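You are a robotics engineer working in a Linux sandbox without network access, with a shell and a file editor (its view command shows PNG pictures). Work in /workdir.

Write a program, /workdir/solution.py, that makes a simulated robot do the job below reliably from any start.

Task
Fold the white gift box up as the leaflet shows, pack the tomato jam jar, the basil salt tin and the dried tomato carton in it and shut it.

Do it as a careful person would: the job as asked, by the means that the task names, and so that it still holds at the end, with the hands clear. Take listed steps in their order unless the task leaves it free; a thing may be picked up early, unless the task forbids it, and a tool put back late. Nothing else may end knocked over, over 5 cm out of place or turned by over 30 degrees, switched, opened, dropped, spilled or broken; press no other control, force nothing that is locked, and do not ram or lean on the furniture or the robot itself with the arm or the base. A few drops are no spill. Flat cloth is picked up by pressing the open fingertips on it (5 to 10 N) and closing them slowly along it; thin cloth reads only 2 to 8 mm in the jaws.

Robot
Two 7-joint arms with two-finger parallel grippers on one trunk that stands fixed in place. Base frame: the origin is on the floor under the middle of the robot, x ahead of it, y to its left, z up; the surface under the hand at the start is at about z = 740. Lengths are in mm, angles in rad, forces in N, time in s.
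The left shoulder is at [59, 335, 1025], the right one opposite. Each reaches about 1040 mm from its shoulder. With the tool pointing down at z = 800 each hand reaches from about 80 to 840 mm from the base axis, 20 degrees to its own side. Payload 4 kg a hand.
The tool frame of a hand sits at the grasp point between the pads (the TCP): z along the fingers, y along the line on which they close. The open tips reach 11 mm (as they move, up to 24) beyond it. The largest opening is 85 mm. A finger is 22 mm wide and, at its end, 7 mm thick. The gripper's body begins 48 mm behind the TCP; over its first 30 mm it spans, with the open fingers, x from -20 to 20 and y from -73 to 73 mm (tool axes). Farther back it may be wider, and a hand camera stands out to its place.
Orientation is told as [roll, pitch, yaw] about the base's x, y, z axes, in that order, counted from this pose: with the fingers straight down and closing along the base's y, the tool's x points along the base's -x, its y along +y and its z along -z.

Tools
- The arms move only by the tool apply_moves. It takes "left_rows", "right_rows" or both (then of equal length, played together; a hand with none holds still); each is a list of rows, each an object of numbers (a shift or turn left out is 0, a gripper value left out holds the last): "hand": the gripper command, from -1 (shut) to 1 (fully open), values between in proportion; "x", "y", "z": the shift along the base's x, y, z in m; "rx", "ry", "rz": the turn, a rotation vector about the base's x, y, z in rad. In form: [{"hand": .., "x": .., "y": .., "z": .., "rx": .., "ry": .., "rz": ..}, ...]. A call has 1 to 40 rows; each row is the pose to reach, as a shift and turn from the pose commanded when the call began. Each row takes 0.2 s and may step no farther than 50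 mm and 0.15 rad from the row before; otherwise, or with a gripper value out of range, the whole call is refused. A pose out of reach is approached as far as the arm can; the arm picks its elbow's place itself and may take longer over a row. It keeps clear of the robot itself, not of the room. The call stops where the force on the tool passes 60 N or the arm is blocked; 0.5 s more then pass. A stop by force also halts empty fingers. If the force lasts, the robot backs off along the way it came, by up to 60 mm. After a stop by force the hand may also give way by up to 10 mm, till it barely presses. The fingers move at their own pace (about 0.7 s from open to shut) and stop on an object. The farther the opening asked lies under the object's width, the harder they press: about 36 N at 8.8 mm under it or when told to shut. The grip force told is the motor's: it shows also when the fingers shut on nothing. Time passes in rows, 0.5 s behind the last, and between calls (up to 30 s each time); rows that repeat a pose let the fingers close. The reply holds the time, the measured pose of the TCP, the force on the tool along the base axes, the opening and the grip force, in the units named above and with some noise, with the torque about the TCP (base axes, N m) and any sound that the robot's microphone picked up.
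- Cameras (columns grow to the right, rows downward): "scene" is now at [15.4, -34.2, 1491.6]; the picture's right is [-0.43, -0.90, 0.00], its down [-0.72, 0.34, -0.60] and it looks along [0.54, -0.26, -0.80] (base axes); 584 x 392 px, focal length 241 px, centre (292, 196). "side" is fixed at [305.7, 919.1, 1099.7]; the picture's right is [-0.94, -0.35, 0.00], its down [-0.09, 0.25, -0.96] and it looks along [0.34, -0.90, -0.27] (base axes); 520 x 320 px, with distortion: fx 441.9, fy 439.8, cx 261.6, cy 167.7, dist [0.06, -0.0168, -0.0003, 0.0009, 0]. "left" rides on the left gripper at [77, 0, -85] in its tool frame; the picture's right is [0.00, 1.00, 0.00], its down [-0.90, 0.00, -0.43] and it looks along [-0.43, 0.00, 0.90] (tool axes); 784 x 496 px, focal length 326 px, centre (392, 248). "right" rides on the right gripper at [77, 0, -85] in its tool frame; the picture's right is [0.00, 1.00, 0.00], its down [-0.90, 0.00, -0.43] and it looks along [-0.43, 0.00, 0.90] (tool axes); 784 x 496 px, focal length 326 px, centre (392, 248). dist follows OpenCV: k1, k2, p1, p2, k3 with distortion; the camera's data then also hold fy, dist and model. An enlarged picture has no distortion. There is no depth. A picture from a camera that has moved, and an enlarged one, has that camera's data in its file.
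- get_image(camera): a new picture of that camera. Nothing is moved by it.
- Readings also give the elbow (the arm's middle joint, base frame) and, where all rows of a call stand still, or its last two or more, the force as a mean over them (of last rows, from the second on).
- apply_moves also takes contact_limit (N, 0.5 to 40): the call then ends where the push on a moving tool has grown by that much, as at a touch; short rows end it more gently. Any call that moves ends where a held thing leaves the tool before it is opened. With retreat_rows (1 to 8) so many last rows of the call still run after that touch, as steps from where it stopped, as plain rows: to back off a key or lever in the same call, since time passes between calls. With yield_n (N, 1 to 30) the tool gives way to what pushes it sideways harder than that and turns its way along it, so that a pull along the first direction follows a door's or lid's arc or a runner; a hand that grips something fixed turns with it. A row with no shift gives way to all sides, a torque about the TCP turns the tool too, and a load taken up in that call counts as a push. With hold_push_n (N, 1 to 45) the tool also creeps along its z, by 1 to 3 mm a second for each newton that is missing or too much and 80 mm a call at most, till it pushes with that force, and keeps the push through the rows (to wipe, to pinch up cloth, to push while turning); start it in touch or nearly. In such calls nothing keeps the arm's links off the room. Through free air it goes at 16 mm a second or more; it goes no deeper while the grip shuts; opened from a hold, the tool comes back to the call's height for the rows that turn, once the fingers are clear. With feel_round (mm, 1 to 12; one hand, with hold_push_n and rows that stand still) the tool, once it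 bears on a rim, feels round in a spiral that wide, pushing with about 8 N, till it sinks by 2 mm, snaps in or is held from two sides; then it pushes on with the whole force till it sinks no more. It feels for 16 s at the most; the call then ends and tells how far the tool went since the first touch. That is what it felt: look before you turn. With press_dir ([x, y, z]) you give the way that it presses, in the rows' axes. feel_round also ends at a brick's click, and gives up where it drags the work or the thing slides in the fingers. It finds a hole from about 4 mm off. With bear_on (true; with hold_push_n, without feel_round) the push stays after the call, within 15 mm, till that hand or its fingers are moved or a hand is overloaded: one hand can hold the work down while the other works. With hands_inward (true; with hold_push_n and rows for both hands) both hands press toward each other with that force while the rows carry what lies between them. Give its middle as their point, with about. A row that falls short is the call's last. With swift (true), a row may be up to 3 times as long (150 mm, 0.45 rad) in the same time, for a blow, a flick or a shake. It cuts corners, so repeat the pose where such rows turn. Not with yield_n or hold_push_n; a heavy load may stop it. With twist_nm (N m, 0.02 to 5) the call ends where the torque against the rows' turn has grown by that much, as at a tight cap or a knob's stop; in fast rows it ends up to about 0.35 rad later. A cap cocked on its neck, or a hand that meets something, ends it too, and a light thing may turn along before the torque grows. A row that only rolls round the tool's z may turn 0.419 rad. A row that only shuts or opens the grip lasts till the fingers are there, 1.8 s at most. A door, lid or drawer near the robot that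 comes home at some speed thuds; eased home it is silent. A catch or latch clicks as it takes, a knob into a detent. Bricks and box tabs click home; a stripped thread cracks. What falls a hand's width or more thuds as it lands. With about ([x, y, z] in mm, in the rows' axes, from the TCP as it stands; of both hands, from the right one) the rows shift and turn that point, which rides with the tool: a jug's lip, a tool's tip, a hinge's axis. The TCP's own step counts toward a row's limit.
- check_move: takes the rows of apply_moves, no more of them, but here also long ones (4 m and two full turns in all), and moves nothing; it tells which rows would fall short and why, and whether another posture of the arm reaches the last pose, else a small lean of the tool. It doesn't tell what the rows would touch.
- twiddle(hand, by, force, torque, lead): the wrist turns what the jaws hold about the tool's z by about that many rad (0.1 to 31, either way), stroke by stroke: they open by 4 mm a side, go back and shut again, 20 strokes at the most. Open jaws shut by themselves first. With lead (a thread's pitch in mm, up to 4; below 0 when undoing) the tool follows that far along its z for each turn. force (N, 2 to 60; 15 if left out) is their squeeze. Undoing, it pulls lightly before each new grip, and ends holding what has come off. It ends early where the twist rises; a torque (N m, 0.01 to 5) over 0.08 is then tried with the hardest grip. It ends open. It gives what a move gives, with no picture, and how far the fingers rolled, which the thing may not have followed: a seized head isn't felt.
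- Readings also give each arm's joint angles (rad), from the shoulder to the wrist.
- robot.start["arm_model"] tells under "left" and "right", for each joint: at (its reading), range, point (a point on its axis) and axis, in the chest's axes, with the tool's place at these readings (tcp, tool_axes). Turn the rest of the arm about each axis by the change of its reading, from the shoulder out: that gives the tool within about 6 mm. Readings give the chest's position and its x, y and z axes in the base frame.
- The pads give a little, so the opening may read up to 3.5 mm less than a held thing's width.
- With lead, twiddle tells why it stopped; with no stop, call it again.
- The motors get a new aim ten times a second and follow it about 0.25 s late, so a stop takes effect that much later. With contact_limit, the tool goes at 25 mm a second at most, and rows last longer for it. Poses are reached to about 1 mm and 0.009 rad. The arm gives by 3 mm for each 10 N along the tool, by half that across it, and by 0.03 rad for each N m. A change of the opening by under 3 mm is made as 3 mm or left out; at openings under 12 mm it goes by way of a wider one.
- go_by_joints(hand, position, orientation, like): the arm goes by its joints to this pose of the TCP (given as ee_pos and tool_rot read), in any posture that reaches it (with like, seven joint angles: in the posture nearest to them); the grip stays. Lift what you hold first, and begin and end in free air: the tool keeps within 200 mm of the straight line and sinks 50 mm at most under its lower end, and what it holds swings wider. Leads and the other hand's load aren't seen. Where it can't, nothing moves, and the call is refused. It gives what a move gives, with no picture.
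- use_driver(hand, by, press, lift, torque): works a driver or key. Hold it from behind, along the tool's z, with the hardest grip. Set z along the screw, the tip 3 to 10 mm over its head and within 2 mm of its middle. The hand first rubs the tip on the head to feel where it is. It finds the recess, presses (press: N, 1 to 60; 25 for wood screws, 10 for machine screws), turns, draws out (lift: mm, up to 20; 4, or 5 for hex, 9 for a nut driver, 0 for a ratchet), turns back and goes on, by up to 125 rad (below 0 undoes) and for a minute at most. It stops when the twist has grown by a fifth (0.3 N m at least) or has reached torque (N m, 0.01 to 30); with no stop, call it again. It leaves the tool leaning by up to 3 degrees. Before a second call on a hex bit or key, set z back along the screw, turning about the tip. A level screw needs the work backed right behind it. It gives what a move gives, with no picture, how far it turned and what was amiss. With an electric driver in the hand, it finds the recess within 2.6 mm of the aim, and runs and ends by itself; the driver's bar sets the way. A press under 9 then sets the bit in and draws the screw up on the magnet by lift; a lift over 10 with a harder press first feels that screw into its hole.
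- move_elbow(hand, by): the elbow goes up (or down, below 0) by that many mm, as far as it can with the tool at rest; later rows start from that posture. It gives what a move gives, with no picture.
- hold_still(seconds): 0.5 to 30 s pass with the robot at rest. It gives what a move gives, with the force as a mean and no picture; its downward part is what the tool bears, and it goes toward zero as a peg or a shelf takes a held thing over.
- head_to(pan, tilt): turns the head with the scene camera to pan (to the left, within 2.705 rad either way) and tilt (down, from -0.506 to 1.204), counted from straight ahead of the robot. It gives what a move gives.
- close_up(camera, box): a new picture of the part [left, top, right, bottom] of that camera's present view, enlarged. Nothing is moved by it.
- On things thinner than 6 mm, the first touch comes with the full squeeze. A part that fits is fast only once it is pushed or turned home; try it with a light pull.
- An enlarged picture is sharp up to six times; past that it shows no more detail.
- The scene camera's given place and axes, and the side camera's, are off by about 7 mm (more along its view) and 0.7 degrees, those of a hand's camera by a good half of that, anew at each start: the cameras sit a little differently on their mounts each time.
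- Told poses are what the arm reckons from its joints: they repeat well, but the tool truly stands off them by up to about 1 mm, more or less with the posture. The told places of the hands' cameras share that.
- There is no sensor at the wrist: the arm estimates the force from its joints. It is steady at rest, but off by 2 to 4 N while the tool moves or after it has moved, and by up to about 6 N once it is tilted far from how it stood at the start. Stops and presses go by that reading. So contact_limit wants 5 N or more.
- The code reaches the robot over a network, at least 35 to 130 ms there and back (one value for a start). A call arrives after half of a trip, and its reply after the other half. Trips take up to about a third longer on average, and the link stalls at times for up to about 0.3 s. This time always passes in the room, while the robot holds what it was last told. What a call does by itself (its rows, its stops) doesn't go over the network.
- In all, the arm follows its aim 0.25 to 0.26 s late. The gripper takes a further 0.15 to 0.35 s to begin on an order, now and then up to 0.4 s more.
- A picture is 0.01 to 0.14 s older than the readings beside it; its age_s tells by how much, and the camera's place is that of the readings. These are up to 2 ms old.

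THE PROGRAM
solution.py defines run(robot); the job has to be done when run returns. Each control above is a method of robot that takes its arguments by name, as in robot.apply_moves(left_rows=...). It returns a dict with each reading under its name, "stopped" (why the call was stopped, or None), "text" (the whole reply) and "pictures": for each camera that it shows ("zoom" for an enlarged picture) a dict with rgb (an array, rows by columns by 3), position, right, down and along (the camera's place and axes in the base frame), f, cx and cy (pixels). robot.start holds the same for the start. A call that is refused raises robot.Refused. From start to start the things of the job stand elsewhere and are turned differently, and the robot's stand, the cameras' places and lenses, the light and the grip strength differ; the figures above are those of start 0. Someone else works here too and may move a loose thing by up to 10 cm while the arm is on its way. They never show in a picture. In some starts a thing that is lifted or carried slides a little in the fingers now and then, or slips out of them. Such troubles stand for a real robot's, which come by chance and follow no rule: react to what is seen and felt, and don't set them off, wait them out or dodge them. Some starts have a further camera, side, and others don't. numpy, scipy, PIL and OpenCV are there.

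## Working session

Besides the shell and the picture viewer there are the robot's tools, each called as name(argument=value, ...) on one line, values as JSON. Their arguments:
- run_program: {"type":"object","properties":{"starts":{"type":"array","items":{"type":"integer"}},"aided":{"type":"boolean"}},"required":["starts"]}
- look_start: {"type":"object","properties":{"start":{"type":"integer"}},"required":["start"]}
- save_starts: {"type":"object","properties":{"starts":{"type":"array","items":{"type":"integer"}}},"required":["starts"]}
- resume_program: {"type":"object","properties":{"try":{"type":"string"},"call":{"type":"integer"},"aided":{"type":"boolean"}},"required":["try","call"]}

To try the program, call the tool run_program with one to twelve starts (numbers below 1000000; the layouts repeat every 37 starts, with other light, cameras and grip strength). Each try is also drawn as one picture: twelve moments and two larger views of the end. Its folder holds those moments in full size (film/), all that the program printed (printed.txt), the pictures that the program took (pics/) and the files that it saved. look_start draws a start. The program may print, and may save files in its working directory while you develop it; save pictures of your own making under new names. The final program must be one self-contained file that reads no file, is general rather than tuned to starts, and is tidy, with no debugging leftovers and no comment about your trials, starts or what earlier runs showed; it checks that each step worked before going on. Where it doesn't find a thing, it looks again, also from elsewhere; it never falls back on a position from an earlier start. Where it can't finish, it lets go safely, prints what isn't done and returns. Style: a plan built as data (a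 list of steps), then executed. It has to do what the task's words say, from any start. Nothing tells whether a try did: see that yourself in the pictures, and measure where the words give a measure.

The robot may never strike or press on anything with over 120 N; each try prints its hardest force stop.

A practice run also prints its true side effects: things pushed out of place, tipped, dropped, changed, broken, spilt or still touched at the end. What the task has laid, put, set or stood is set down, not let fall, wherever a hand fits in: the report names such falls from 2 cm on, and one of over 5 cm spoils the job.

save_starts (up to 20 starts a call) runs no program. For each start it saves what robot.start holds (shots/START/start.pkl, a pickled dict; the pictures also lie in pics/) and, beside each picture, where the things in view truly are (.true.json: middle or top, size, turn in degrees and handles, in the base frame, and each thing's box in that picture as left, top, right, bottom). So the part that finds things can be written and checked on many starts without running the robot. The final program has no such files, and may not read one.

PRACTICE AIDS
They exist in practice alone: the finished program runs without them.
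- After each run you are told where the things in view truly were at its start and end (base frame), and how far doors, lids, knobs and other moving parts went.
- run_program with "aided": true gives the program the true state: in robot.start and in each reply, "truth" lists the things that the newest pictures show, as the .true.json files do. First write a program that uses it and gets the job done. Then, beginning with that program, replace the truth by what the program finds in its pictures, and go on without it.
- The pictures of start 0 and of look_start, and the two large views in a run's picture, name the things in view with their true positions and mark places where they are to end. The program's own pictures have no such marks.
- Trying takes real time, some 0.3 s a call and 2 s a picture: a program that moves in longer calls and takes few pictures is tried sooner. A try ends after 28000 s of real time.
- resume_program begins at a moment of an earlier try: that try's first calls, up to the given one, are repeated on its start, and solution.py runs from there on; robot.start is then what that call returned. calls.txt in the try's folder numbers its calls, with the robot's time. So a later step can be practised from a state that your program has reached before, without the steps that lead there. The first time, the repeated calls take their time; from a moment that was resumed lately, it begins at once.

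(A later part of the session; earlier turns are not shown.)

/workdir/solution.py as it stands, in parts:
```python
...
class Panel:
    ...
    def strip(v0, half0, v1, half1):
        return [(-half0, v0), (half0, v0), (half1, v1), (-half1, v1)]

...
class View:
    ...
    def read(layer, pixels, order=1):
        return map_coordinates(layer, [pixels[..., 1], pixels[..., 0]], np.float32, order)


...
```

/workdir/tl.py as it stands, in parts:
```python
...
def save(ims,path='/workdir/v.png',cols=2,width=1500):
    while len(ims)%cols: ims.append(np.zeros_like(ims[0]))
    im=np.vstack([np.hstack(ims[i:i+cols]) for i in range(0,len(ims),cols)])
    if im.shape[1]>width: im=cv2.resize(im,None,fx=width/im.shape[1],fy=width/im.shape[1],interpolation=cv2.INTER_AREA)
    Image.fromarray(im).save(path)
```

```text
truly, parts that move: white gift box left side turns from 90 (shut) to 0 (open) degrees: 0 at the start, 0 to 160.5 on the way, 89.6 at the end; white gift box left back ear turns from 90 (shut) to 0 (open) degrees: 0 at the start, -75 to 172 on the way, 89.9 at the end; white gift box left front ear turns from 90 (shut) to 0 (open) degrees: -0 at the start, -75 to 165.3 on the way, 89.6 at the end; white gift box left lid wing turns from 90 (shut) to 0 (open) degrees: 0 at the start, 0 to 172 on the way, 93.2 at the end; white gift box back wall turns from 90 (shut) to 0 (open) degrees: -0 at the start, -2.4 to 90.5 on the way, 87.5 at the end; white gift box inner wall turns from 90 (shut) to 0 (open) degrees: 0 at the start, 0 to 126.5 on the way, 94 at the end; white gift box wall top turns from 90 (shut) to 0 (open) degrees: -0 at the start, -0 to 89.7 on the way, 85.1 at the end; white gift box lid turns from 90 (shut) to 0 (open) degrees: 0 at the start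, -1.2 to 93 on the way, 93 at the end
The box is folded, packed and shut.

start 7031: the program ran to its end; ended at 798 s after 400 calls; force stops 0; side effects: none; picture: runs/085_start7031/film.png
truly, at the start (base frame, mm): white gift box middle [601.0, 156.0, 741.0], turned 54.0 degrees; tomato jam jar middle [643.0, -249.0, 759.0], turned -57.0 degrees; white gift box inside top [599.0, 157.0, 743.0], turned 54.0 degrees; basil salt tin middle [623.0, -103.0, 753.0], turned -84.0 degrees; dried tomato carton middle [753.0, -199.0, 753.0], turned -139.0 degrees; white gift box back wall middle [516.0, 219.0, 741.0], turned to -0.0 degrees (shut 90.0, open 0.0); white gift box lid middle [435.0, 278.0, 741.0], turned to 0.0 degrees (shut 90.0, open 0.0); white gift box left back ear middle [451.0, 129.0, 741.0], turned to 0.0 degrees (shut 90.0, open 0.0); white gift box right back ear middle [582.0, 307.0, 741.0], turned to 0.0 degrees (shut 90.0, open 0.0); white gift box left lid wing middle [373.0, 199.0, 741.0], turned to 0.0 degrees (shut 90.0, open 0.0); white gift box right lid wing middle [492.0, 361.0, 741.0], turned to 0.0 degrees (shut 90.0, open 0.0); white gift box lid flap middle [358.0, 335.0, 741.0], turned to 0.0 degrees (shut 90.0, open 0.0); white gift box left side middle [535.0, 67.0, 741.0], turned to 0.0 degrees (shut 90.0, open 0.0); white gift box right side middle [667.0, 245.0, 741.0], turned to 0.0 degrees (shut 90.0, open 0.0); white gift box left front ear middle [622.0, 3.0, 741.0], turned to -0.0 degrees (shut 90.0, open 0.0); white gift box front wall middle [686.0, 93.0, 741.0], turned to -0.0 degrees (shut 90.0, open 0.0)
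truly, at the end (base frame, mm): white gift box middle [550.0, 168.0, 741.0], turned 90.0 degrees; tomato jam jar middle [565.0, 203.0, 762.0], turned 27.0 degrees; white gift box inside top [548.0, 168.0, 743.0], turned 90.0 degrees; basil salt tin middle [566.0, 131.0, 756.0], turned -35.0 degrees; dried tomato carton middle [502.0, 167.0, 756.0], turned -90.0 degrees; white gift box right lid wing middle [546.0, 249.0, 770.0], turned to 93.9 degrees (shut 90.0, open 0.0); white gift box left lid wing middle [546.0, 87.0, 770.0], turned to 93.5 degrees (shut 90.0, open 0.0); white gift box right side middle [550.0, 255.0, 766.0], turned to 89.3 degrees (shut 90.0, open 0.0); white gift box left side middle [550.0, 82.0, 766.0], turned to 89.9 degrees (shut 90.0, open 0.0); white gift box lid middle [543.0, 168.0, 789.0], turned to 93.1 degrees (shut 90.0, open 0.0); white gift box right back ear middle [472.0, 228.0, 766.0], turned to 89.7 degrees (shut 90.0, open 0.0); white gift box left back ear middle [471.0, 109.0, 766.0], turned to 89.4 degrees (shut 90.0, open 0.0); white gift box right front ear middle [628.0, 226.0, 766.0], turned to 89.6 degrees (shut 90.0, open 0.0); white gift box left front ear middle [628.0, 111.0, 766.0], turned to 89.6 degrees (shut 90.0, open 0.0); white gift box wall top middle [628.0, 168.0, 790.0], turned to 82.1 degrees (shut 90.0, open 0.0); white gift box lid flap middle [620.0, 168.0, 768.0], turned to 86.6 degrees (shut 90.0, open 0.0)
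truly, parts that move: white gift box back wall turns from 90 (shut) to 0 (open) degrees: -0 at the start, -2.5 to 90.5 on the way, 87.4 at the end; white gift box lid turns from 90 (shut) to 0 (open) degrees: 0 at the start, -1.2 to 93.1 on the way, 93.1 at the end; white gift box left back ear turns from 90 (shut) to 0 (open) degrees: 0 at the start, -72.6 to 172 on the way, 89.4 at the end; white gift box right back ear turns from 90 (shut) to 0 (open) degrees: 0 at the start, -76.8 to 172 on the way, 89.7 at the end; white gift box left lid wing turns from 90 (shut) to 0 (open) degrees: 0 at the start, 0 to 172 on the way, 93.5 at the end; white gift box right lid wing turns from 90 (shut) to 0 (open) degrees: 0 at the start, 0 to 172 on the way, 93.9 at the end; white gift box lid flap turns from 90 (shut) to 0 (open) degrees: 0 at the start, 0 to 105.5 on the way, 86.6 at the end; white gift box left side turns from 90 (shut) to 0 (open) degrees: 0 at the start, 0 to 159.9 on the way, 89.9 at the end
The box is folded, packed and shut.
```

```bash
cd /workdir
for d in runs/085*; do echo -n "$d: "; cat $d/printed.txt | tr '\n' '|'; echo; done
python3 - <<'E'
import glob
from PIL import Image, ImageDraw
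ds=sorted(glob.glob('runs/085_*'))
W,H=392,248
sheet=Image.new('RGB',(W*4,H*3))
for i,d in enumerate(ds):
    p=sorted(glob.glob(d+'/pics/*_right.png'))[-1]
    im=Image.open(p).convert('RGB').resize((W,H)); ImageDraw.Draw(im).text((4,4),d[-4:],fill=(255,0,0))
    sheet.paste(im,((i%4)*W,(i//4)*H))
sheet.save('sheet085.png')
E
cmp solution.py dev/solution_085.py && echo same
```

```text
runs/085_start7020: The box is folded, packed and shut.|
runs/085_start7021: The box is folded, packed and shut.|
runs/085_start7022: The box is folded, packed and shut.|
runs/085_start7023: The box is folded, packed and shut.|
runs/085_start7024: The box is folded, packed and shut.|
runs/085_start7025: The box is folded, packed and shut.|
runs/085_start7026: The box is folded, packed and shut.|
runs/085_start7027: The box is folded, packed and shut.|
runs/085_start7028: The box is folded, packed and shut.|
runs/085_start7029: The box is folded, packed and shut.|
runs/085_start7030: The box is folded, packed and shut.|
runs/085_start7031: The box is folded, packed and shut.|
same
```

View /workdir/sheet085.png

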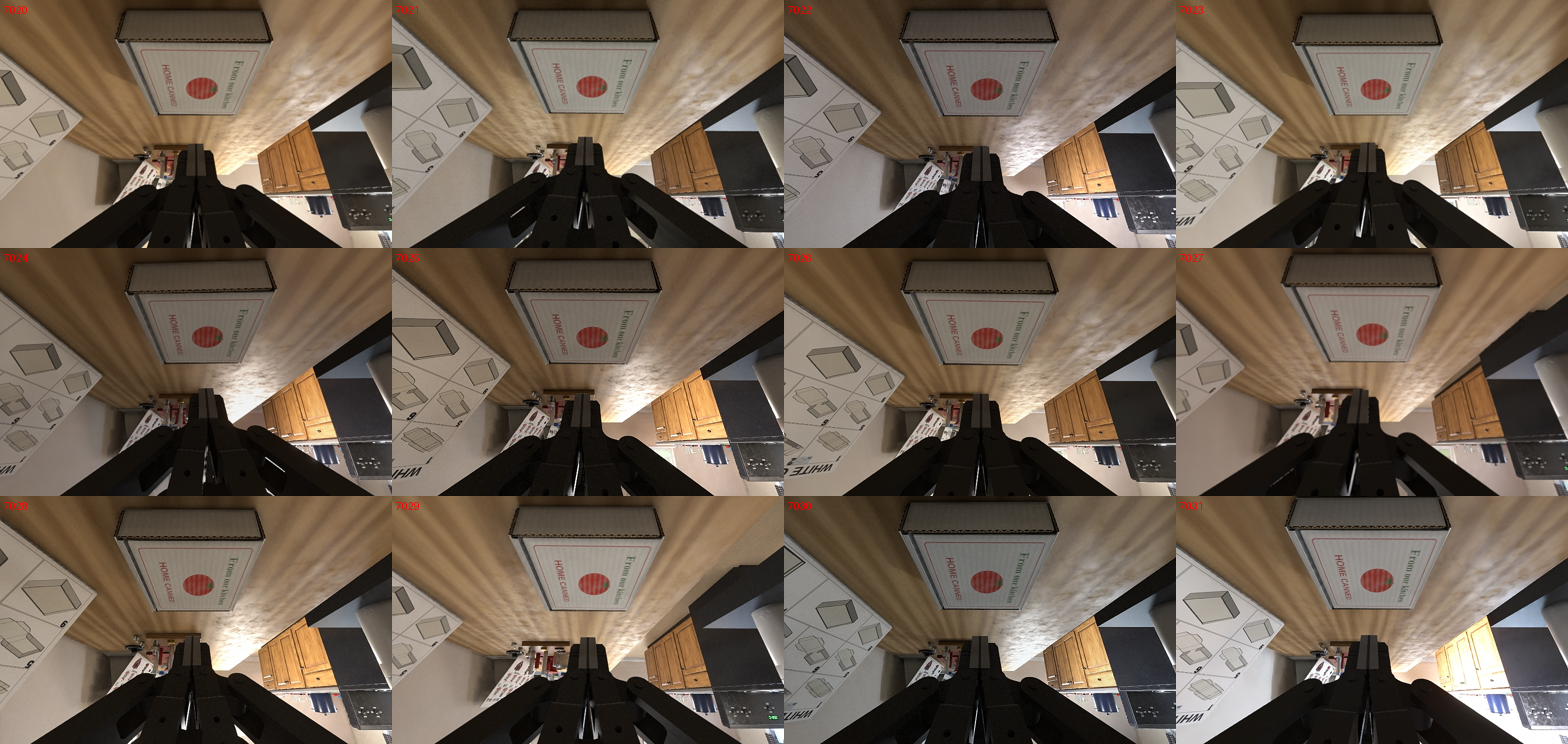

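View /workdir/runs/085_start7022/film.png

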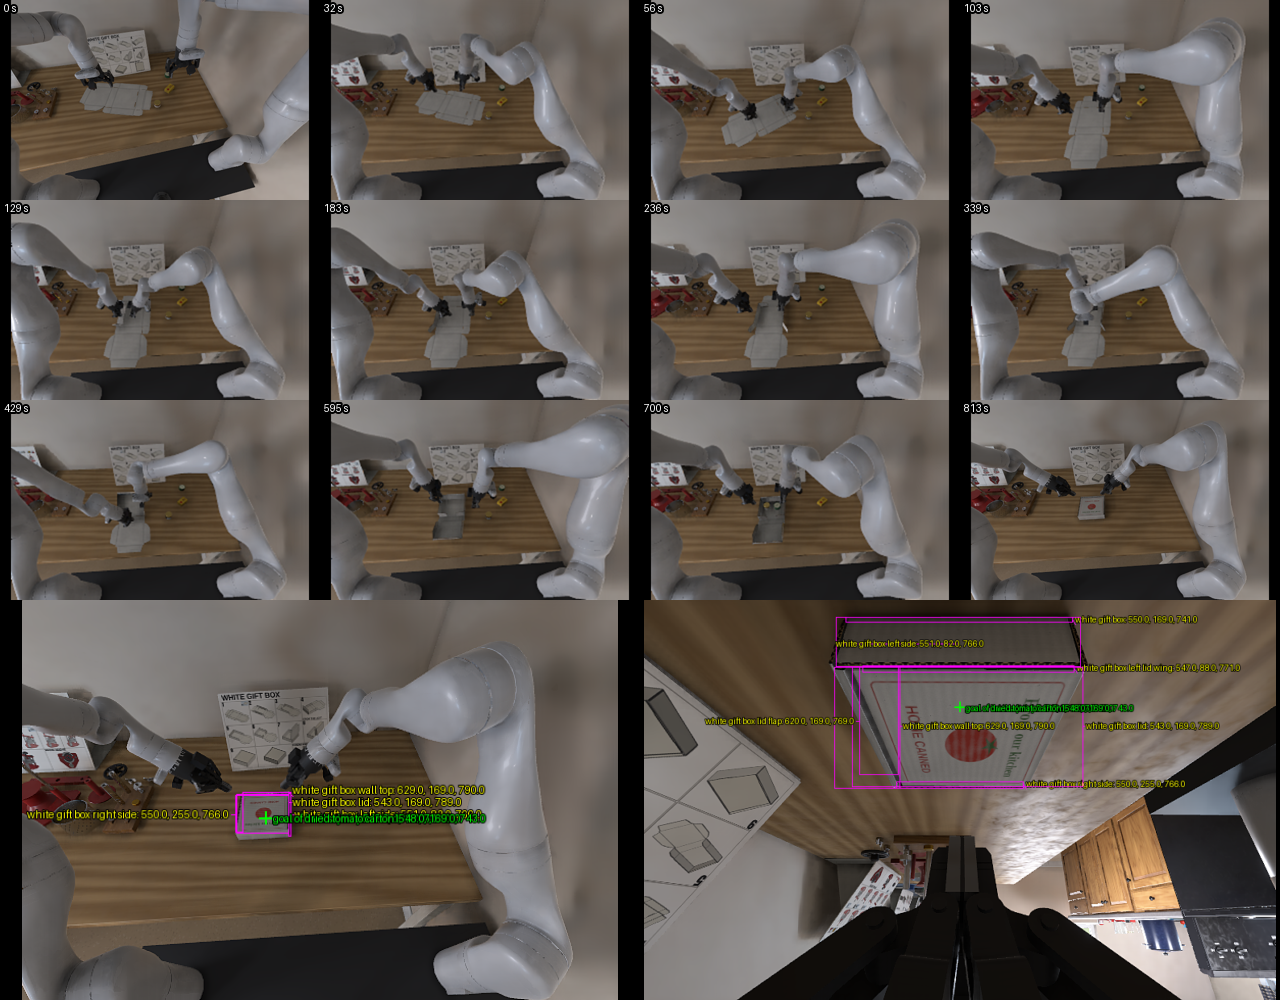

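```bash
cd /workdir; python3 -m pyflakes solution.py 2>&1 | head; python3 - <<'E'
import ast,re
s=open('solution.py').read(); t=ast.parse(s)
names=[n.name for n in ast.walk(t) if isinstance(n,(ast.FunctionDef,ast.ClassDef))]
for n in t.body:
    if isinstance(n,ast.Assign):
        names+=[x.id for tt in n.targets for x in ast.walk(tt) if isinstance(x,ast.Name)]
print('unused:',[n for n in set(names) if len(re.findall(r'\b'+n+r'\b',s))<2])
print([l.strip() for l in s.splitlines() if re.search(r'(?i)\b(trial|debug|todo|run \d|start \d|earlier)',l)])
print([l.strip() for l in s.splitlines() if 'print(' in l])
E
python3 -c "print([n%37 for n in (8000,8002,8004,8006,8008,8010,8012,8014,8016,8018,8031,8034)])"
```

```text
python3.13: No module named pyflakes
unused: ['run']
[]
['print(f"{step.name}: {trouble}")', 'print(f"{step.name}: {trouble}")', 'print("Not done:", "; ".join(left.name for left in PLAN[index:]))', 'print("The box is folded, packed and shut.")']
[8, 10, 12, 14, 16, 18, 20, 22, 24, 26, 2, 5]
```

run_program(starts=[8000,8002,8004,8006,8008,8010,8012,8014,8016,8018,8031,8034])

```text
start 8000: the program ran to its end; ended at 793 s after 427 calls; force stops 0; side effects: none; picture: runs/086_start8000/film.png
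truly, at the start (base frame, mm): white gift box middle [534.0, 115.0, 741.0], turned 60.0 degrees; tomato jam jar middle [619.0, -278.0, 759.0], turned -62.0 degrees; white gift box inside top [532.0, 116.0, 743.0], turned 60.0 degrees; basil salt tin middle [629.0, -188.0, 753.0], turned 142.0 degrees; dried tomato carton middle [480.0, -150.0, 753.0], turned -36.0 degrees; white gift box back wall middle [442.0, 169.0, 741.0], turned to -0.0 degrees (shut 90.0, open 0.0); white gift box left back ear middle [387.0, 73.0, 741.0], turned to 0.0 degrees (shut 90.0, open 0.0); white gift box lid middle [356.0, 219.0, 741.0], turned to 0.0 degrees (shut 90.0, open 0.0); white gift box left side middle [478.0, 20.0, 741.0], turned to 0.0 degrees (shut 90.0, open 0.0); white gift box left front ear middle [571.0, -34.0, 741.0], turned to -0.0 degrees (shut 90.0, open 0.0); white gift box left lid wing middle [302.0, 134.0, 741.0], turned to 0.0 degrees (shut 90.0, open 0.0); white gift box right back ear middle [499.0, 264.0, 741.0], turned to 0.0 degrees (shut 90.0, open 0.0); white gift box right side middle [590.0, 211.0, 741.0], turned to 0.0 degrees (shut 90.0, open 0.0); white gift box right lid wing middle [404.0, 307.0, 741.0], turned to 0.0 degrees (shut 90.0, open 0.0); white gift box front wall middle [625.0, 62.0, 741.0], turned to -0.0 degrees (shut 90.0, open 0.0); white gift box lid flap middle [273.0, 268.0, 741.0], turned to 0.0 degrees (shut 90.0, open 0.0)
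truly, at the end (base frame, mm): white gift box middle [548.0, 169.0, 741.0], turned 90.0 degrees; tomato jam jar middle [564.0, 205.0, 762.0], turned 83.0 degrees; white gift box inside top [546.0, 169.0, 743.0], turned 90.0 degrees; basil salt tin middle [565.0, 134.0, 756.0], turned -162.0 degrees; dried tomato carton middle [501.0, 168.0, 756.0], turned 90.0 degrees; white gift box right lid wing middle [544.0, 250.0, 771.0], turned to 92.8 degrees (shut 90.0, open 0.0); white gift box left lid wing middle [544.0, 88.0, 771.0], turned to 93.1 degrees (shut 90.0, open 0.0); white gift box right side middle [548.0, 256.0, 766.0], turned to 89.2 degrees (shut 90.0, open 0.0); white gift box left side middle [548.0, 83.0, 766.0], turned to 89.6 degrees (shut 90.0, open 0.0); white gift box lid middle [541.0, 169.0, 789.0], turned to 92.9 degrees (shut 90.0, open 0.0); white gift box right back ear middle [469.0, 229.0, 766.0], turned to 89.7 degrees (shut 90.0, open 0.0); white gift box left back ear middle [470.0, 109.0, 766.0], turned to 89.6 degrees (shut 90.0, open 0.0); white gift box right front ear middle [626.0, 227.0, 766.0], turned to 89.6 degrees (shut 90.0, open 0.0); white gift box wall top middle [627.0, 170.0, 790.0], turned to 81.5 degrees (shut 90.0, open 0.0); white gift box left front ear middle [627.0, 112.0, 766.0], turned to 89.6 degrees (shut 90.0, open 0.0); white gift box lid flap middle [618.0, 170.0, 769.0], turned to 86.8 degrees (shut 90.0, open 0.0)
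truly, parts that move: white gift box back wall turns from 90 (shut) to 0 (open) degrees: -0 at the start, -1.2 to 90.5 on the way, 87.4 at the end; white gift box left back ear turns from 90 (shut) to 0 (open) degrees: 0 at the start, -72.8 to 172 on the way, 89.6 at the end; white gift box lid turns from 90 (shut) to 0 (open) degrees: 0 at the start, -1.2 to 92.9 on the way, 92.9 at the end; white gift box left side turns from 90 (shut) to 0 (open) degrees: 0 at the start, 0 to 160 on the way, 89.6 at the end; white gift box left front ear turns from 90 (shut) to 0 (open) degrees: -0 at the start, -72.9 to 167.6 on the way, 89.6 at the end; white gift box left lid wing turns from 90 (shut) to 0 (open) degrees: 0 at the start, 0 to 172 on the way, 93.1 at the end; white gift box right back ear turns from 90 (shut) to 0 (open) degrees: 0 at the start, -77.1 to 172 on the way, 89.7 at the end; white gift box right side turns from 90 (shut) to 0 (open) degrees: 0 at the start, 0 to 160.9 on the way, 89.2 at the end
pack the dried tomato carton: the dried tomato carton isn't between the fingers
The box is folded, packed and shut.

start 8002: the program ran to its end; ended at 806 s after 419 calls; force stops 0; side effects: none; picture: runs/086_start8002/film.png
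truly, at the start (base frame, mm): white gift box middle [551.0, 15.0, 741.0], turned 79.0 degrees; tomato jam jar middle [605.0, -212.0, 759.0], turned -19.0 degrees; white gift box inside top [549.0, 16.0, 743.0], turned 79.0 degrees; basil salt tin middle [780.0, -146.0, 753.0], turned -53.0 degrees; dried tomato carton middle [779.0, -262.0, 753.0], turned -45.0 degrees; white gift box right back ear middle [469.0, 144.0, 741.0], turned to 0.0 degrees (shut 90.0, open 0.0); white gift box right side middle [572.0, 124.0, 741.0], turned to 0.0 degrees (shut 90.0, open 0.0); white gift box back wall middle [447.0, 36.0, 741.0], turned to -0.0 degrees (shut 90.0, open 0.0); white gift box right lid wing middle [365.0, 154.0, 741.0], turned to 0.0 degrees (shut 90.0, open 0.0); white gift box right front ear middle [678.0, 103.0, 741.0], turned to -0.0 degrees (shut 90.0, open 0.0); white gift box lid middle [349.0, 55.0, 741.0], turned to 0.0 degrees (shut 90.0, open 0.0); white gift box left side middle [530.0, -93.0, 741.0], turned to 0.0 degrees (shut 90.0, open 0.0); white gift box front wall middle [655.0, -5.0, 741.0], turned to -0.0 degrees (shut 90.0, open 0.0); white gift box left front ear middle [635.0, -114.0, 741.0], turned to -0.0 degrees (shut 90.0, open 0.0); white gift box wall top middle [682.0, -10.0, 741.0], turned to -0.0 degrees (shut 90.0, open 0.0); white gift box left back ear middle [427.0, -73.0, 741.0], turned to 0.0 degrees (shut 90.0, open 0.0)
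truly, at the end (base frame, mm): white gift box middle [549.0, 171.0, 741.0], turned 90.0 degrees; tomato jam jar middle [564.0, 209.0, 762.0], turned 34.0 degrees; white gift box inside top [547.0, 171.0, 743.0], turned 90.0 degrees; basil salt tin middle [565.0, 135.0, 756.0], turned 3.0 degrees; dried tomato carton middle [501.0, 173.0, 756.0], turned 90.0 degrees; white gift box right lid wing middle [546.0, 252.0, 771.0], turned to 93.2 degrees (shut 90.0, open 0.0); white gift box left lid wing middle [546.0, 90.0, 771.0], turned to 93.6 degrees (shut 90.0, open 0.0); white gift box right side middle [549.0, 258.0, 766.0], turned to 89.2 degrees (shut 90.0, open 0.0); white gift box left side middle [549.0, 84.0, 766.0], turned to 89.2 degrees (shut 90.0, open 0.0); white gift box lid middle [543.0, 171.0, 789.0], turned to 91.7 degrees (shut 90.0, open 0.0); white gift box right back ear middle [471.0, 231.0, 766.0], turned to 89.5 degrees (shut 90.0, open 0.0); white gift box left back ear middle [471.0, 111.0, 766.0], turned to 90.1 degrees (shut 90.0, open 0.0); white gift box right front ear middle [628.0, 229.0, 766.0], turned to 89.6 degrees (shut 90.0, open 0.0); white gift box left front ear middle [628.0, 113.0, 766.0], turned to 89.6 degrees (shut 90.0, open 0.0); white gift box wall top middle [628.0, 171.0, 790.0], turned to 82.9 degrees (shut 90.0, open 0.0); white gift box lid flap middle [620.0, 171.0, 769.0], turned to 88.2 degrees (shut 90.0, open 0.0)
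truly, parts that move: white gift box right back ear turns from 90 (shut) to 0 (open) degrees: 0 at the start, -76.3 to 172 on the way, 89.5 at the end; white gift box right side turns from 90 (shut) to 0 (open) degrees: 0 at the start, -0.1 to 160.8 on the way, 89.2 at the end; white gift box back wall turns from 90 (shut) to 0 (open) degrees: -0 at the start, -0.1 to 90.5 on the way, 88.7 at the end; white gift box right lid wing turns from 90 (shut) to 0 (open) degrees: 0 at the start, 0 to 172 on the way, 93.2 at the end; white gift box right front ear turns from 90 (shut) to 0 (open) degrees: -0 at the start, -76.3 to 167.3 on the way, 89.6 at the end; white gift box lid turns from 90 (shut) to 0 (open) degrees: 0 at the start, -1.1 to 91.7 on the way, 91.7 at the end; white gift box left side turns from 90 (shut) to 0 (open) degrees: 0 at the start, 0 to 159.9 on the way, 89.2 at the end; white gift box front wall turns from 90 (shut) to 0 (open) degrees: -0 at the start, -0 to 90.5 on the way, 89.4 at the end
pack the basil salt tin: stopped in row 4 (right hand): the held thing left the tool; the commanded pose is now the measured one
The box is folded, packed and shut.

start 8004: the program ran to its end; ended at 774 s after 409 calls; force stops 0; side effects: none; picture: runs/086_start8004/film.png
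truly, at the start (base frame, mm): white gift box middle [604.0, 82.0, 741.0], turned -32.0 degrees; tomato jam jar middle [503.0, -193.0, 759.0], turned -153.0 degrees; white gift box inside top [605.0, 83.0, 743.0], turned -32.0 degrees; basil salt tin middle [747.0, -98.0, 753.0], turned -23.0 degrees; dried tomato carton middle [637.0, -209.0, 753.0], turned -169.0 degrees; white gift box left side middle [511.0, 141.0, 741.0], turned to 0.0 degrees (shut 90.0, open 0.0); white gift box left front ear middle [453.0, 50.0, 741.0], turned to -0.0 degrees (shut 90.0, open 0.0); white gift box front wall middle [548.0, -8.0, 741.0], turned to -0.0 degrees (shut 90.0, open 0.0); white gift box left back ear middle [567.0, 230.0, 741.0], turned to 0.0 degrees (shut 90.0, open 0.0); white gift box wall top middle [533.0, -31.0, 741.0], turned to -0.0 degrees (shut 90.0, open 0.0); white gift box back wall middle [661.0, 171.0, 741.0], turned to -0.0 degrees (shut 90.0, open 0.0); white gift box inner wall middle [519.0, -54.0, 741.0], turned to 0.0 degrees (shut 90.0, open 0.0); white gift box right side middle [698.0, 23.0, 741.0], turned to 0.0 degrees (shut 90.0, open 0.0); white gift box right front ear middle [640.0, -68.0, 741.0], turned to -0.0 degrees (shut 90.0, open 0.0); white gift box right back ear middle [754.0, 112.0, 741.0], turned to 0.0 degrees (shut 90.0, open 0.0); white gift box left lid wing middle [631.0, 313.0, 741.0], turned to 0.0 degrees (shut 90.0, open 0.0)
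truly, at the end (base frame, mm): white gift box middle [550.0, 167.0, 741.0], turned 90.0 degrees; tomato jam jar middle [565.0, 207.0, 762.0], turned -101.0 degrees; white gift box inside top [548.0, 167.0, 743.0], turned 90.0 degrees; basil salt tin middle [565.0, 133.0, 756.0], turned 30.0 degrees; dried tomato carton middle [503.0, 169.0, 756.0], turned -90.0 degrees; white gift box left lid wing middle [546.0, 86.0, 770.0], turned to 93.0 degrees (shut 90.0, open 0.0); white gift box right lid wing middle [545.0, 249.0, 770.0], turned to 92.7 degrees (shut 90.0, open 0.0); white gift box left side middle [550.0, 81.0, 766.0], turned to 90.0 degrees (shut 90.0, open 0.0); white gift box right side middle [549.0, 254.0, 766.0], turned to 89.3 degrees (shut 90.0, open 0.0); white gift box lid middle [542.0, 167.0, 789.0], turned to 92.9 degrees (shut 90.0, open 0.0); white gift box left back ear middle [471.0, 108.0, 765.0], turned to 89.7 degrees (shut 90.0, open 0.0); white gift box right back ear middle [471.0, 227.0, 766.0], turned to 89.8 degrees (shut 90.0, open 0.0); white gift box right front ear middle [628.0, 225.0, 766.0], turned to 89.6 degrees (shut 90.0, open 0.0); white gift box left front ear middle [628.0, 111.0, 766.0], turned to 89.6 degrees (shut 90.0, open 0.0); white gift box wall top middle [628.0, 168.0, 790.0], turned to 84.1 degrees (shut 90.0, open 0.0); white gift box lid flap middle [620.0, 168.0, 769.0], turned to 86.7 degrees (shut 90.0, open 0.0)
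truly, parts that move: white gift box left side turns from 90 (shut) to 0 (open) degrees: 0 at the start, 0 to 160.1 on the way, 90 at the end; white gift box left front ear turns from 90 (shut) to 0 (open) degrees: -0 at the start, -73.5 to 165.9 on the way, 89.6 at the end; white gift box front wall turns from 90 (shut) to 0 (open) degrees: -0 at the start, -0 to 90.7 on the way, 89.4 at the end; white gift box left back ear turns from 90 (shut) to 0 (open) degrees: 0 at the start, -73.5 to 172 on the way, 89.7 at the end; white gift box wall top turns from 90 (shut) to 0 (open) degrees: -0 at the start, -0 to 89.1 on the way, 84.1 at the end; white gift box back wall turns from 90 (shut) to 0 (open) degrees: -0 at the start, -2.3 to 90.5 on the way, 87.4 at the end; white gift box inner wall turns from 90 (shut) to 0 (open) degrees: 0 at the start, 0 to 131 on the way, 95 at the end; white gift box right side turns from 90 (shut) to 0 (open) degrees: 0 at the start, 0 to 160.8 on the way, 89.3 at the end
The box is folded, packed and shut.

start 8006: the program ran to its end; ended at 673 s after 321 calls; force stops 1, the hardest at 61 N; side effects: none; picture: runs/086_start8006/film.png
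truly, at the start (base frame, mm): white gift box middle [479.0, 29.0, 741.0], turned 6.0 degrees; tomato jam jar middle [734.0, -291.0, 759.0], turned 102.0 degrees; white gift box inside top [478.0, 30.0, 743.0], turned 6.0 degrees; basil salt tin middle [699.0, -193.0, 753.0], turned -33.0 degrees; dried tomato carton middle [560.0, -248.0, 753.0], turned 10.0 degrees; white gift box left side middle [368.0, 18.0, 741.0], turned to 0.0 degrees (shut 90.0, open 0.0); white gift box left back ear middle [358.0, 123.0, 741.0], turned to 0.0 degrees (shut 90.0, open 0.0); white gift box back wall middle [468.0, 134.0, 741.0], turned to -0.0 degrees (shut 90.0, open 0.0); white gift box left front ear middle [379.0, -89.0, 741.0], turned to -0.0 degrees (shut 90.0, open 0.0); white gift box front wall middle [489.0, -77.0, 741.0], turned to -0.0 degrees (shut 90.0, open 0.0); white gift box left lid wing middle [358.0, 227.0, 741.0], turned to 0.0 degrees (shut 90.0, open 0.0); white gift box wall top middle [491.0, -104.0, 741.0], turned to -0.0 degrees (shut 90.0, open 0.0); white gift box lid middle [459.0, 234.0, 741.0], turned to 0.0 degrees (shut 90.0, open 0.0); white gift box inner wall middle [494.0, -131.0, 741.0], turned to 0.0 degrees (shut 90.0, open 0.0); white gift box right side middle [589.0, 40.0, 741.0], turned to 0.0 degrees (shut 90.0, open 0.0); white gift box right back ear middle [578.0, 144.0, 741.0], turned to 0.0 degrees (shut 90.0, open 0.0)
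truly, at the end (base frame, mm): white gift box middle [564.0, 172.0, 741.0], turned 90.0 degrees; tomato jam jar middle [734.0, -291.0, 759.0], turned 102.0 degrees; white gift box inside top [562.0, 172.0, 743.0], turned 90.0 degrees; basil salt tin middle [699.0, -193.0, 753.0], turned -33.0 degrees; dried tomato carton middle [560.0, -248.0, 753.0], turned 10.0 degrees; white gift box right back ear middle [485.0, 231.0, 766.0], turned to 89.0 degrees (shut 90.0, open 0.0); white gift box left back ear middle [486.0, 112.0, 766.0], turned to 89.2 degrees (shut 90.0, open 0.0); white gift box right side middle [564.0, 259.0, 766.0], turned to 89.0 degrees (shut 90.0, open 0.0); white gift box left side middle [564.0, 85.0, 766.0], turned to 89.7 degrees (shut 90.0, open 0.0); white gift box right lid wing middle [374.0, 252.0, 813.0], turned to 93.5 degrees (shut 90.0, open 0.0); white gift box left lid wing middle [367.0, 70.0, 796.0], turned to 0.1 degrees (shut 90.0, open 0.0); white gift box back wall middle [461.0, 171.0, 752.0], turned to 25.7 degrees (shut 90.0, open 0.0); white gift box right front ear middle [642.0, 230.0, 766.0], turned to 89.6 degrees (shut 90.0, open 0.0); white gift box wall top middle [642.0, 172.0, 790.0], turned to 83.5 degrees (shut 90.0, open 0.0); white gift box lid middle [370.0, 171.0, 795.0], turned to -0.7 degrees (shut 90.0, open 0.0); white gift box left front ear middle [643.0, 115.0, 766.0], turned to 89.6 degrees (shut 90.0, open 0.0)
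truly, parts that move: white gift box left side turns from 90 (shut) to 0 (open) degrees: 0 at the start, 0 to 160.6 on the way, 89.7 at the end; white gift box left back ear turns from 90 (shut) to 0 (open) degrees: 0 at the start, -75.3 to 172 on the way, 89.2 at the end; white gift box back wall turns from 90 (shut) to 0 (open) degrees: -0 at the start, -0.7 to 85.5 on the way, 25.7 at the end; white gift box left front ear turns from 90 (shut) to 0 (open) degrees: -0 at the start, -75.4 to 165 on the way, 89.6 at the end; white gift box front wall turns from 90 (shut) to 0 (open) degrees: -0 at the start, -0 to 90.5 on the way, 89.4 at the end; white gift box left lid wing turns from 90 (shut) to 0 (open) degrees: 0 at the start, 0 to 0.1 on the way, 0.1 at the end; white gift box wall top turns from 90 (shut) to 0 (open) degrees: -0 at the start, -0.6 to 85.2 on the way, 83.5 at the end; white gift box lid turns from 90 (shut) to 0 (open) degrees: 0 at the start, -1.2 to 1.8 on the way, -0.7 at the end
crease the right wing: stopped in row 6 (left hand): the force on the tool passed its limit at 61 N (the readings are from after the stop); the commanded pose is now the measured one
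crease the right wing: the fingertip isn't on the panel's edge
crease the right wing: the fingertip isn't on the panel's edge
crease the right wing: the fingertip isn't on the panel's edge
crease the right wing: the fingertip isn't on the panel's edge
crease the right wing: the fingertip isn't on the panel's edge
crease the right wing: the fingertip isn't on the panel's edge
crease the right wing: the fingertip isn't on the panel's edge
Not done: crease the right wing; crease the flap; bring the tray near; pack the tomato jam jar; pack the basil salt tin; pack the dried tomato carton; shut the lid

start 8008: the program ran to its end; ended at 784 s after 402 calls; force stops 0; side effects: none; picture: runs/086_start8008/film.png
truly, at the start (base frame, mm): white gift box middle [619.0, -58.0, 741.0], turned 104.0 degrees; tomato jam jar middle [895.0, -178.0, 759.0], turned 169.0 degrees; white gift box inside top [618.0, -59.0, 743.0], turned 104.0 degrees; basil salt tin middle [723.0, -240.0, 753.0], turned -15.0 degrees; dried tomato carton middle [617.0, -297.0, 753.0], turned -10.0 degrees; white gift box right back ear middle [490.0, 22.0, 741.0], turned to 0.0 degrees (shut 90.0, open 0.0); white gift box right lid wing middle [391.0, -13.0, 741.0], turned to 0.0 degrees (shut 90.0, open 0.0); white gift box right side middle [592.0, 49.0, 741.0], turned to 0.0 degrees (shut 90.0, open 0.0); white gift box back wall middle [517.0, -85.0, 741.0], turned to -0.0 degrees (shut 90.0, open 0.0); white gift box lid middle [419.0, -110.0, 741.0], turned to -0.0 degrees (shut 90.0, open 0.0); white gift box left back ear middle [545.0, -191.0, 741.0], turned to 0.0 degrees (shut 90.0, open 0.0); white gift box left lid wing middle [441.0, -208.0, 741.0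], turned to 0.0 degrees (shut 90.0, open 0.0); white gift box lid flap middle [326.0, -134.0, 741.0], turned to -0.0 degrees (shut 90.0, open 0.0); white gift box left side middle [647.0, -166.0, 741.0], turned to 0.0 degrees (shut 90.0, open 0.0); white gift box right front ear middle [696.0, 75.0, 741.0], turned to -0.0 degrees (shut 90.0, open 0.0); white gift box front wall middle [722.0, -32.0, 741.0], turned to -0.0 degrees (shut 90.0, open 0.0)
truly, at the end (base frame, mm): white gift box middle [548.0, 171.0, 741.0], turned 90.0 degrees; tomato jam jar middle [566.0, 209.0, 762.0], turned -112.0 degrees; white gift box inside top [547.0, 171.0, 743.0], turned 90.0 degrees; basil salt tin middle [565.0, 137.0, 756.0], turned 65.0 degrees; dried tomato carton middle [502.0, 174.0, 756.0], turned 90.0 degrees; white gift box right lid wing middle [544.0, 252.0, 770.0], turned to 92.9 degrees (shut 90.0, open 0.0); white gift box left lid wing middle [544.0, 90.0, 770.0], turned to 93.1 degrees (shut 90.0, open 0.0); white gift box right side middle [549.0, 258.0, 766.0], turned to 89.3 degrees (shut 90.0, open 0.0); white gift box left side middle [548.0, 85.0, 766.0], turned to 90.2 degrees (shut 90.0, open 0.0); white gift box lid middle [541.0, 171.0, 789.0], turned to 93.1 degrees (shut 90.0, open 0.0); white gift box left back ear middle [470.0, 112.0, 765.0], turned to 89.4 degrees (shut 90.0, open 0.0); white gift box right back ear middle [470.0, 231.0, 766.0], turned to 89.4 degrees (shut 90.0, open 0.0); white gift box right front ear middle [627.0, 229.0, 766.0], turned to 89.6 degrees (shut 90.0, open 0.0); white gift box wall top middle [627.0, 171.0, 790.0], turned to 85.3 degrees (shut 90.0, open 0.0); white gift box left front ear middle [627.0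, 114.0, 765.0], turned to 89.6 degrees (shut 90.0, open 0.0); white gift box lid flap middle [619.0, 171.0, 768.0], turned to 86.6 degrees (shut 90.0, open 0.0)
truly, parts that move: white gift box right back ear turns from 90 (shut) to 0 (open) degrees: 0 at the start, -77 to 171.7 on the way, 89.4 at the end; white gift box right lid wing turns from 90 (shut) to 0 (open) degrees: 0 at the start, 0 to 172 on the way, 92.9 at the end; white gift box right side turns from 90 (shut) to 0 (open) degrees: 0 at the start, 0 to 160.9 on the way, 89.3 at the end; white gift box back wall turns from 90 (shut) to 0 (open) degrees: -0 at the start, -2.4 to 90.5 on the way, 87.4 at the end; white gift box lid turns from 90 (shut) to 0 (open) degrees: -0 at the start, -1.5 to 93.1 on the way, 93.1 at the end; white gift box left back ear turns from 90 (shut) to 0 (open) degrees: 0 at the start, -75.3 to 172 on the way, 89.4 at the end; white gift box left lid wing turns from 90 (shut) to 0 (open) degrees: 0 at the start, 0 to 172 on the way, 93.1 at the end; white gift box lid flap turns from 90 (shut) to 0 (open) degrees: -0 at the start, -0 to 104.4 on the way, 86.6 at the end
The box is folded, packed and shut.

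start 8010: the program ran to its end; ended at 788 s after 416 calls; force stops 0; side effects: none; picture: runs/086_start8010/film.png
truly, at the start (base frame, mm): white gift box middle [581.0, 55.0, 741.0], turned -2.0 degrees; tomato jam jar middle [760.0, -284.0, 759.0], turned -63.0 degrees; white gift box inside top [581.0, 56.0, 743.0], turned -2.0 degrees; basil salt tin middle [473.0, -240.0, 753.0], turned -10.0 degrees; dried tomato carton middle [798.0, -112.0, 753.0], turned -173.0 degrees; white gift box left back ear middle [475.0, 165.0, 741.0], turned to 0.0 degrees (shut 90.0, open 0.0); white gift box left side middle [470.0, 59.0, 741.0], turned to 0.0 degrees (shut 90.0, open 0.0); white gift box back wall middle [585.0, 160.0, 741.0], turned to -0.0 degrees (shut 90.0, open 0.0); white gift box left lid wing middle [489.0, 268.0, 741.0], turned to 0.0 degrees (shut 90.0, open 0.0); white gift box left front ear middle [466.0, -48.0, 741.0], turned to -0.0 degrees (shut 90.0, open 0.0); white gift box lid middle [590.0, 261.0, 741.0], turned to 0.0 degrees (shut 90.0, open 0.0); white gift box front wall middle [576.0, -51.0, 741.0], turned to -0.0 degrees (shut 90.0, open 0.0); white gift box wall top middle [575.0, -78.0, 741.0], turned to -0.0 degrees (shut 90.0, open 0.0); white gift box inner wall middle [574.0, -105.0, 741.0], turned to 0.0 degrees (shut 90.0, open 0.0); white gift box right back ear middle [696.0, 155.0, 741.0], turned to 0.0 degrees (shut 90.0, open 0.0); white gift box right side middle [692.0, 50.0, 741.0], turned to 0.0 degrees (shut 90.0, open 0.0)
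truly, at the end (base frame, mm): white gift box middle [550.0, 169.0, 741.0], turned 90.0 degrees; tomato jam jar middle [566.0, 202.0, 762.0], turned 43.0 degrees; white gift box inside top [548.0, 169.0, 743.0], turned 90.0 degrees; basil salt tin middle [566.0, 133.0, 756.0], turned 69.0 degrees; dried tomato carton middle [503.0, 168.0, 756.0], turned -91.0 degrees; white gift box left lid wing middle [546.0, 88.0, 770.0], turned to 93.1 degrees (shut 90.0, open 0.0); white gift box right lid wing middle [546.0, 250.0, 770.0], turned to 92.8 degrees (shut 90.0, open 0.0); white gift box left side middle [550.0, 82.0, 766.0], turned to 89.6 degrees (shut 90.0, open 0.0); white gift box right side middle [550.0, 255.0, 766.0], turned to 89.3 degrees (shut 90.0, open 0.0); white gift box lid middle [543.0, 169.0, 789.0], turned to 93.3 degrees (shut 90.0, open 0.0); white gift box left back ear middle [472.0, 109.0, 766.0], turned to 89.4 degrees (shut 90.0, open 0.0); white gift box right back ear middle [472.0, 228.0, 766.0], turned to 89.5 degrees (shut 90.0, open 0.0); white gift box right front ear middle [628.0, 226.0, 766.0], turned to 89.6 degrees (shut 90.0, open 0.0); white gift box left front ear middle [629.0, 111.0, 766.0], turned to 89.6 degrees (shut 90.0, open 0.0); white gift box wall top middle [629.0, 169.0, 790.0], turned to 85.7 degrees (shut 90.0, open 0.0); white gift box lid flap middle [620.0, 169.0, 768.0], turned to 86.4 degrees (shut 90.0, open 0.0)
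truly, parts that move: white gift box left back ear turns from 90 (shut) to 0 (open) degrees: 0 at the start, -74 to 172 on the way, 89.4 at the end; white gift box left side turns from 90 (shut) to 0 (open) degrees: 0 at the start, 0 to 160.3 on the way, 89.6 at the end; white gift box back wall turns from 90 (shut) to 0 (open) degrees: -0 at the start, -2.3 to 90.5 on the way, 87.4 at the end; white gift box left lid wing turns from 90 (shut) to 0 (open) degrees: 0 at the start, 0 to 172 on the way, 93.1 at the end; white gift box left front ear turns from 90 (shut) to 0 (open) degrees: -0 at the start, -74.1 to 167.2 on the way, 89.6 at the end; white gift box lid turns from 90 (shut) to 0 (open) degrees: 0 at the start, -1.1 to 93.3 on the way, 93.3 at the end; white gift box front wall turns from 90 (shut) to 0 (open) degrees: -0 at the start, -0 to 90.6 on the way, 89.4 at the end; white gift box wall top turns from 90 (shut) to 0 (open) degrees: -0 at the start, -0 to 90.2 on the way, 85.7 at the end
The box is folded, packed and shut.

start 8012: the program ran to its end; ended at 820 s after 407 calls; force stops 0; side effects: none; picture: runs/086_start8012/film.png
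truly, at the start (base frame, mm): white gift box middle [660.0, 128.0, 741.0], turned 62.0 degrees; tomato jam jar middle [530.0, -51.0, 759.0], turned -7.0 degrees; white gift box inside top [659.0, 129.0, 743.0], turned 62.0 degrees; basil salt tin middle [632.0, -79.0, 753.0], turned -153.0 degrees; dried tomato carton middle [690.0, -184.0, 753.0], turned 37.0 degrees; white gift box lid middle [477.0, 223.0, 741.0], turned to 0.0 degrees (shut 90.0, open 0.0); white gift box back wall middle [566.0, 177.0, 741.0], turned to -0.0 degrees (shut 90.0, open 0.0); white gift box left lid wing middle [428.0, 136.0, 741.0], turned to 0.0 degrees (shut 90.0, open 0.0); white gift box left back ear middle [516.0, 79.0, 741.0], turned to 0.0 degrees (shut 90.0, open 0.0); white gift box right lid wing middle [521.0, 314.0, 741.0], turned to 0.0 degrees (shut 90.0, open 0.0); white gift box right back ear middle [618.0, 274.0, 741.0], turned to 0.0 degrees (shut 90.0, open 0.0); white gift box lid flap middle [392.0, 268.0, 741.0], turned to 0.0 degrees (shut 90.0, open 0.0); white gift box left side middle [609.0, 30.0, 741.0], turned to 0.0 degrees (shut 90.0, open 0.0); white gift box right side middle [711.0, 226.0, 741.0], turned to 0.0 degrees (shut 90.0, open 0.0); white gift box front wall middle [754.0, 79.0, 741.0], turned to -0.0 degrees (shut 90.0, open 0.0); white gift box left front ear middle [704.0, -20.0, 741.0], turned to -0.0 degrees (shut 90.0, open 0.0)
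truly, at the end (base frame, mm): white gift box middle [550.0, 171.0, 741.0], turned 90.0 degrees; tomato jam jar middle [564.0, 207.0, 762.0], turned 31.0 degrees; white gift box inside top [548.0, 171.0, 743.0], turned 90.0 degrees; basil salt tin middle [564.0, 135.0, 756.0], turned -107.0 degrees; dried tomato carton middle [501.0, 172.0, 756.0], turned 90.0 degrees; white gift box right lid wing middle [547.0, 252.0, 770.0], turned to 93.3 degrees (shut 90.0, open 0.0); white gift box left lid wing middle [546.0, 90.0, 770.0], turned to 93.3 degrees (shut 90.0, open 0.0); white gift box right side middle [550.0, 258.0, 766.0], turned to 89.3 degrees (shut 90.0, open 0.0); white gift box left side middle [549.0, 85.0, 766.0], turned to 90.1 degrees (shut 90.0, open 0.0); white gift box lid middle [543.0, 171.0, 788.0], turned to 92.6 degrees (shut 90.0, open 0.0); white gift box right back ear middle [472.0, 232.0, 766.0], turned to 89.5 degrees (shut 90.0, open 0.0); white gift box left back ear middle [471.0, 112.0, 765.0], turned to 90.7 degrees (shut 90.0, open 0.0); white gift box right front ear middle [629.0, 228.0, 766.0], turned to 89.6 degrees (shut 90.0, open 0.0); white gift box left front ear middle [628.0, 114.0, 765.0], turned to 89.6 degrees (shut 90.0, open 0.0); white gift box wall top middle [628.0, 171.0, 790.0], turned to 83.7 degrees (shut 90.0, open 0.0); white gift box lid flap middle [620.0, 171.0, 767.0], turned to 87.3 degrees (shut 90.0, open 0.0)
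truly, parts that move: white gift box lid turns from 90 (shut) to 0 (open) degrees: 0 at the start, -1.5 to 92.6 on the way, 92.6 at the end; white gift box back wall turns from 90 (shut) to 0 (open) degrees: -0 at the start, -2.2 to 90.5 on the way, 88.5 at the end; white gift box left lid wing turns from 90 (shut) to 0 (open) degrees: 0 at the start, 0 to 172 on the way, 93.3 at the end; white gift box left back ear turns from 90 (shut) to 0 (open) degrees: 0 at the start, -76.5 to 172 on the way, 90.7 at the end; white gift box right lid wing turns from 90 (shut) to 0 (open) degrees: 0 at the start, 0 to 172 on the way, 93.3 at the end; white gift box right back ear turns from 90 (shut) to 0 (open) degrees: 0 at the start, -77.3 to 172 on the way, 89.5 at the end; white gift box lid flap turns from 90 (shut) to 0 (open) degrees: 0 at the start, -0.1 to 107.8 on the way, 87.3 at the end; white gift box left side turns from 90 (shut) to 0 (open) degrees: 0 at the start, 0 to 160.8 on the way, 90.1 at the end
fold the back wall: stopped in row 13 (right hand): the held thing left the tool; the commanded pose is now the measured one
The box is folded, packed and shut.

start 8014: the program ran to its end; ended at 731 s after 385 calls; force stops 0; side effects: none; picture: runs/086_start8014/film.png
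truly, at the start (base frame, mm): white gift box middle [514.0, 148.0, 741.0], turned 70.0 degrees; tomato jam jar middle [493.0, -69.0, 759.0], turned 128.0 degrees; white gift box inside top [513.0, 149.0, 743.0], turned 70.0 degrees; basil salt tin middle [588.0, -240.0, 753.0], turned -107.0 degrees; dried tomato carton middle [739.0, -123.0, 753.0], turned -153.0 degrees; white gift box right side middle [551.0, 252.0, 741.0], turned to 0.0 degrees (shut 90.0, open 0.0); white gift box back wall middle [415.0, 184.0, 741.0], turned to -0.0 degrees (shut 90.0, open 0.0); white gift box front wall middle [614.0, 113.0, 741.0], turned to -0.0 degrees (shut 90.0, open 0.0); white gift box right back ear middle [452.0, 288.0, 741.0], turned to 0.0 degrees (shut 90.0, open 0.0); white gift box left side middle [477.0, 44.0, 741.0], turned to 0.0 degrees (shut 90.0, open 0.0); white gift box right front ear middle [653.0, 216.0, 741.0], turned to -0.0 degrees (shut 90.0, open 0.0); white gift box wall top middle [640.0, 103.0, 741.0], turned to -0.0 degrees (shut 90.0, open 0.0); white gift box left back ear middle [378.0, 80.0, 741.0], turned to 0.0 degrees (shut 90.0, open 0.0); white gift box inner wall middle [665.0, 94.0, 741.0], turned to 0.0 degrees (shut 90.0, open 0.0); white gift box left front ear middle [578.0, 8.0, 741.0], turned to -0.0 degrees (shut 90.0, open 0.0); white gift box lid middle [320.0, 218.0, 741.0], turned to 0.0 degrees (shut 90.0, open 0.0)
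truly, at the end (base frame, mm): white gift box middle [549.0, 169.0, 741.0], turned 90.0 degrees; tomato jam jar middle [565.0, 207.0, 762.0], turned 167.0 degrees; white gift box inside top [548.0, 169.0, 743.0], turned 90.0 degrees; basil salt tin middle [565.0, 134.0, 756.0], turned -27.0 degrees; dried tomato carton middle [503.0, 169.0, 756.0], turned -90.0 degrees; white gift box left lid wing middle [545.0, 88.0, 770.0], turned to 93.3 degrees (shut 90.0, open 0.0); white gift box right lid wing middle [545.0, 250.0, 770.0], turned to 92.8 degrees (shut 90.0, open 0.0); white gift box left side middle [549.0, 82.0, 766.0], turned to 89.9 degrees (shut 90.0, open 0.0); white gift box right side middle [550.0, 256.0, 766.0], turned to 89.3 degrees (shut 90.0, open 0.0); white gift box lid middle [542.0, 169.0, 788.0], turned to 93.3 degrees (shut 90.0, open 0.0); white gift box left back ear middle [471.0, 110.0, 766.0], turned to 89.4 degrees (shut 90.0, open 0.0); white gift box right back ear middle [471.0, 229.0, 766.0], turned to 89.6 degrees (shut 90.0, open 0.0); white gift box right front ear middle [628.0, 226.0, 766.0], turned to 89.6 degrees (shut 90.0, open 0.0); white gift box left front ear middle [628.0, 111.0, 766.0], turned to 89.6 degrees (shut 90.0, open 0.0); white gift box wall top middle [628.0, 169.0, 790.0], turned to 81.6 degrees (shut 90.0, open 0.0); white gift box lid flap middle [620.0, 169.0, 768.0], turned to 86.4 degrees (shut 90.0, open 0.0)
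truly, parts that move: white gift box right side turns from 90 (shut) to 0 (open) degrees: 0 at the start, 0 to 160.9 on the way, 89.3 at the end; white gift box back wall turns from 90 (shut) to 0 (open) degrees: -0 at the start, -1.2 to 90.5 on the way, 87.4 at the end; white gift box front wall turns from 90 (shut) to 0 (open) degrees: -0 at the start, -0 to 90.5 on the way, 89.5 at the end; white gift box right back ear turns from 90 (shut) to 0 (open) degrees: 0 at the start, -77.1 to 172 on the way, 89.6 at the end; white gift box left side turns from 90 (shut) to 0 (open) degrees: 0 at the start, 0 to 160 on the way, 89.9 at the end; white gift box right front ear turns from 90 (shut) to 0 (open) degrees: -0 at the start, -77.2 to 167 on the way, 89.6 at the end; white gift box wall top turns from 90 (shut) to 0 (open) degrees: -0 at the start, -0 to 85.2 on the way, 81.6 at the end; white gift box left back ear turns from 90 (shut) to 0 (open) degrees: 0 at the start, -72.8 to 172 on the way, 89.4 at the end
The box is folded, packed and shut.

start 8016: the program ran to its end; ended at 756 s after 401 calls; force stops 0; side effects: none; picture: runs/086_start8016/film.png
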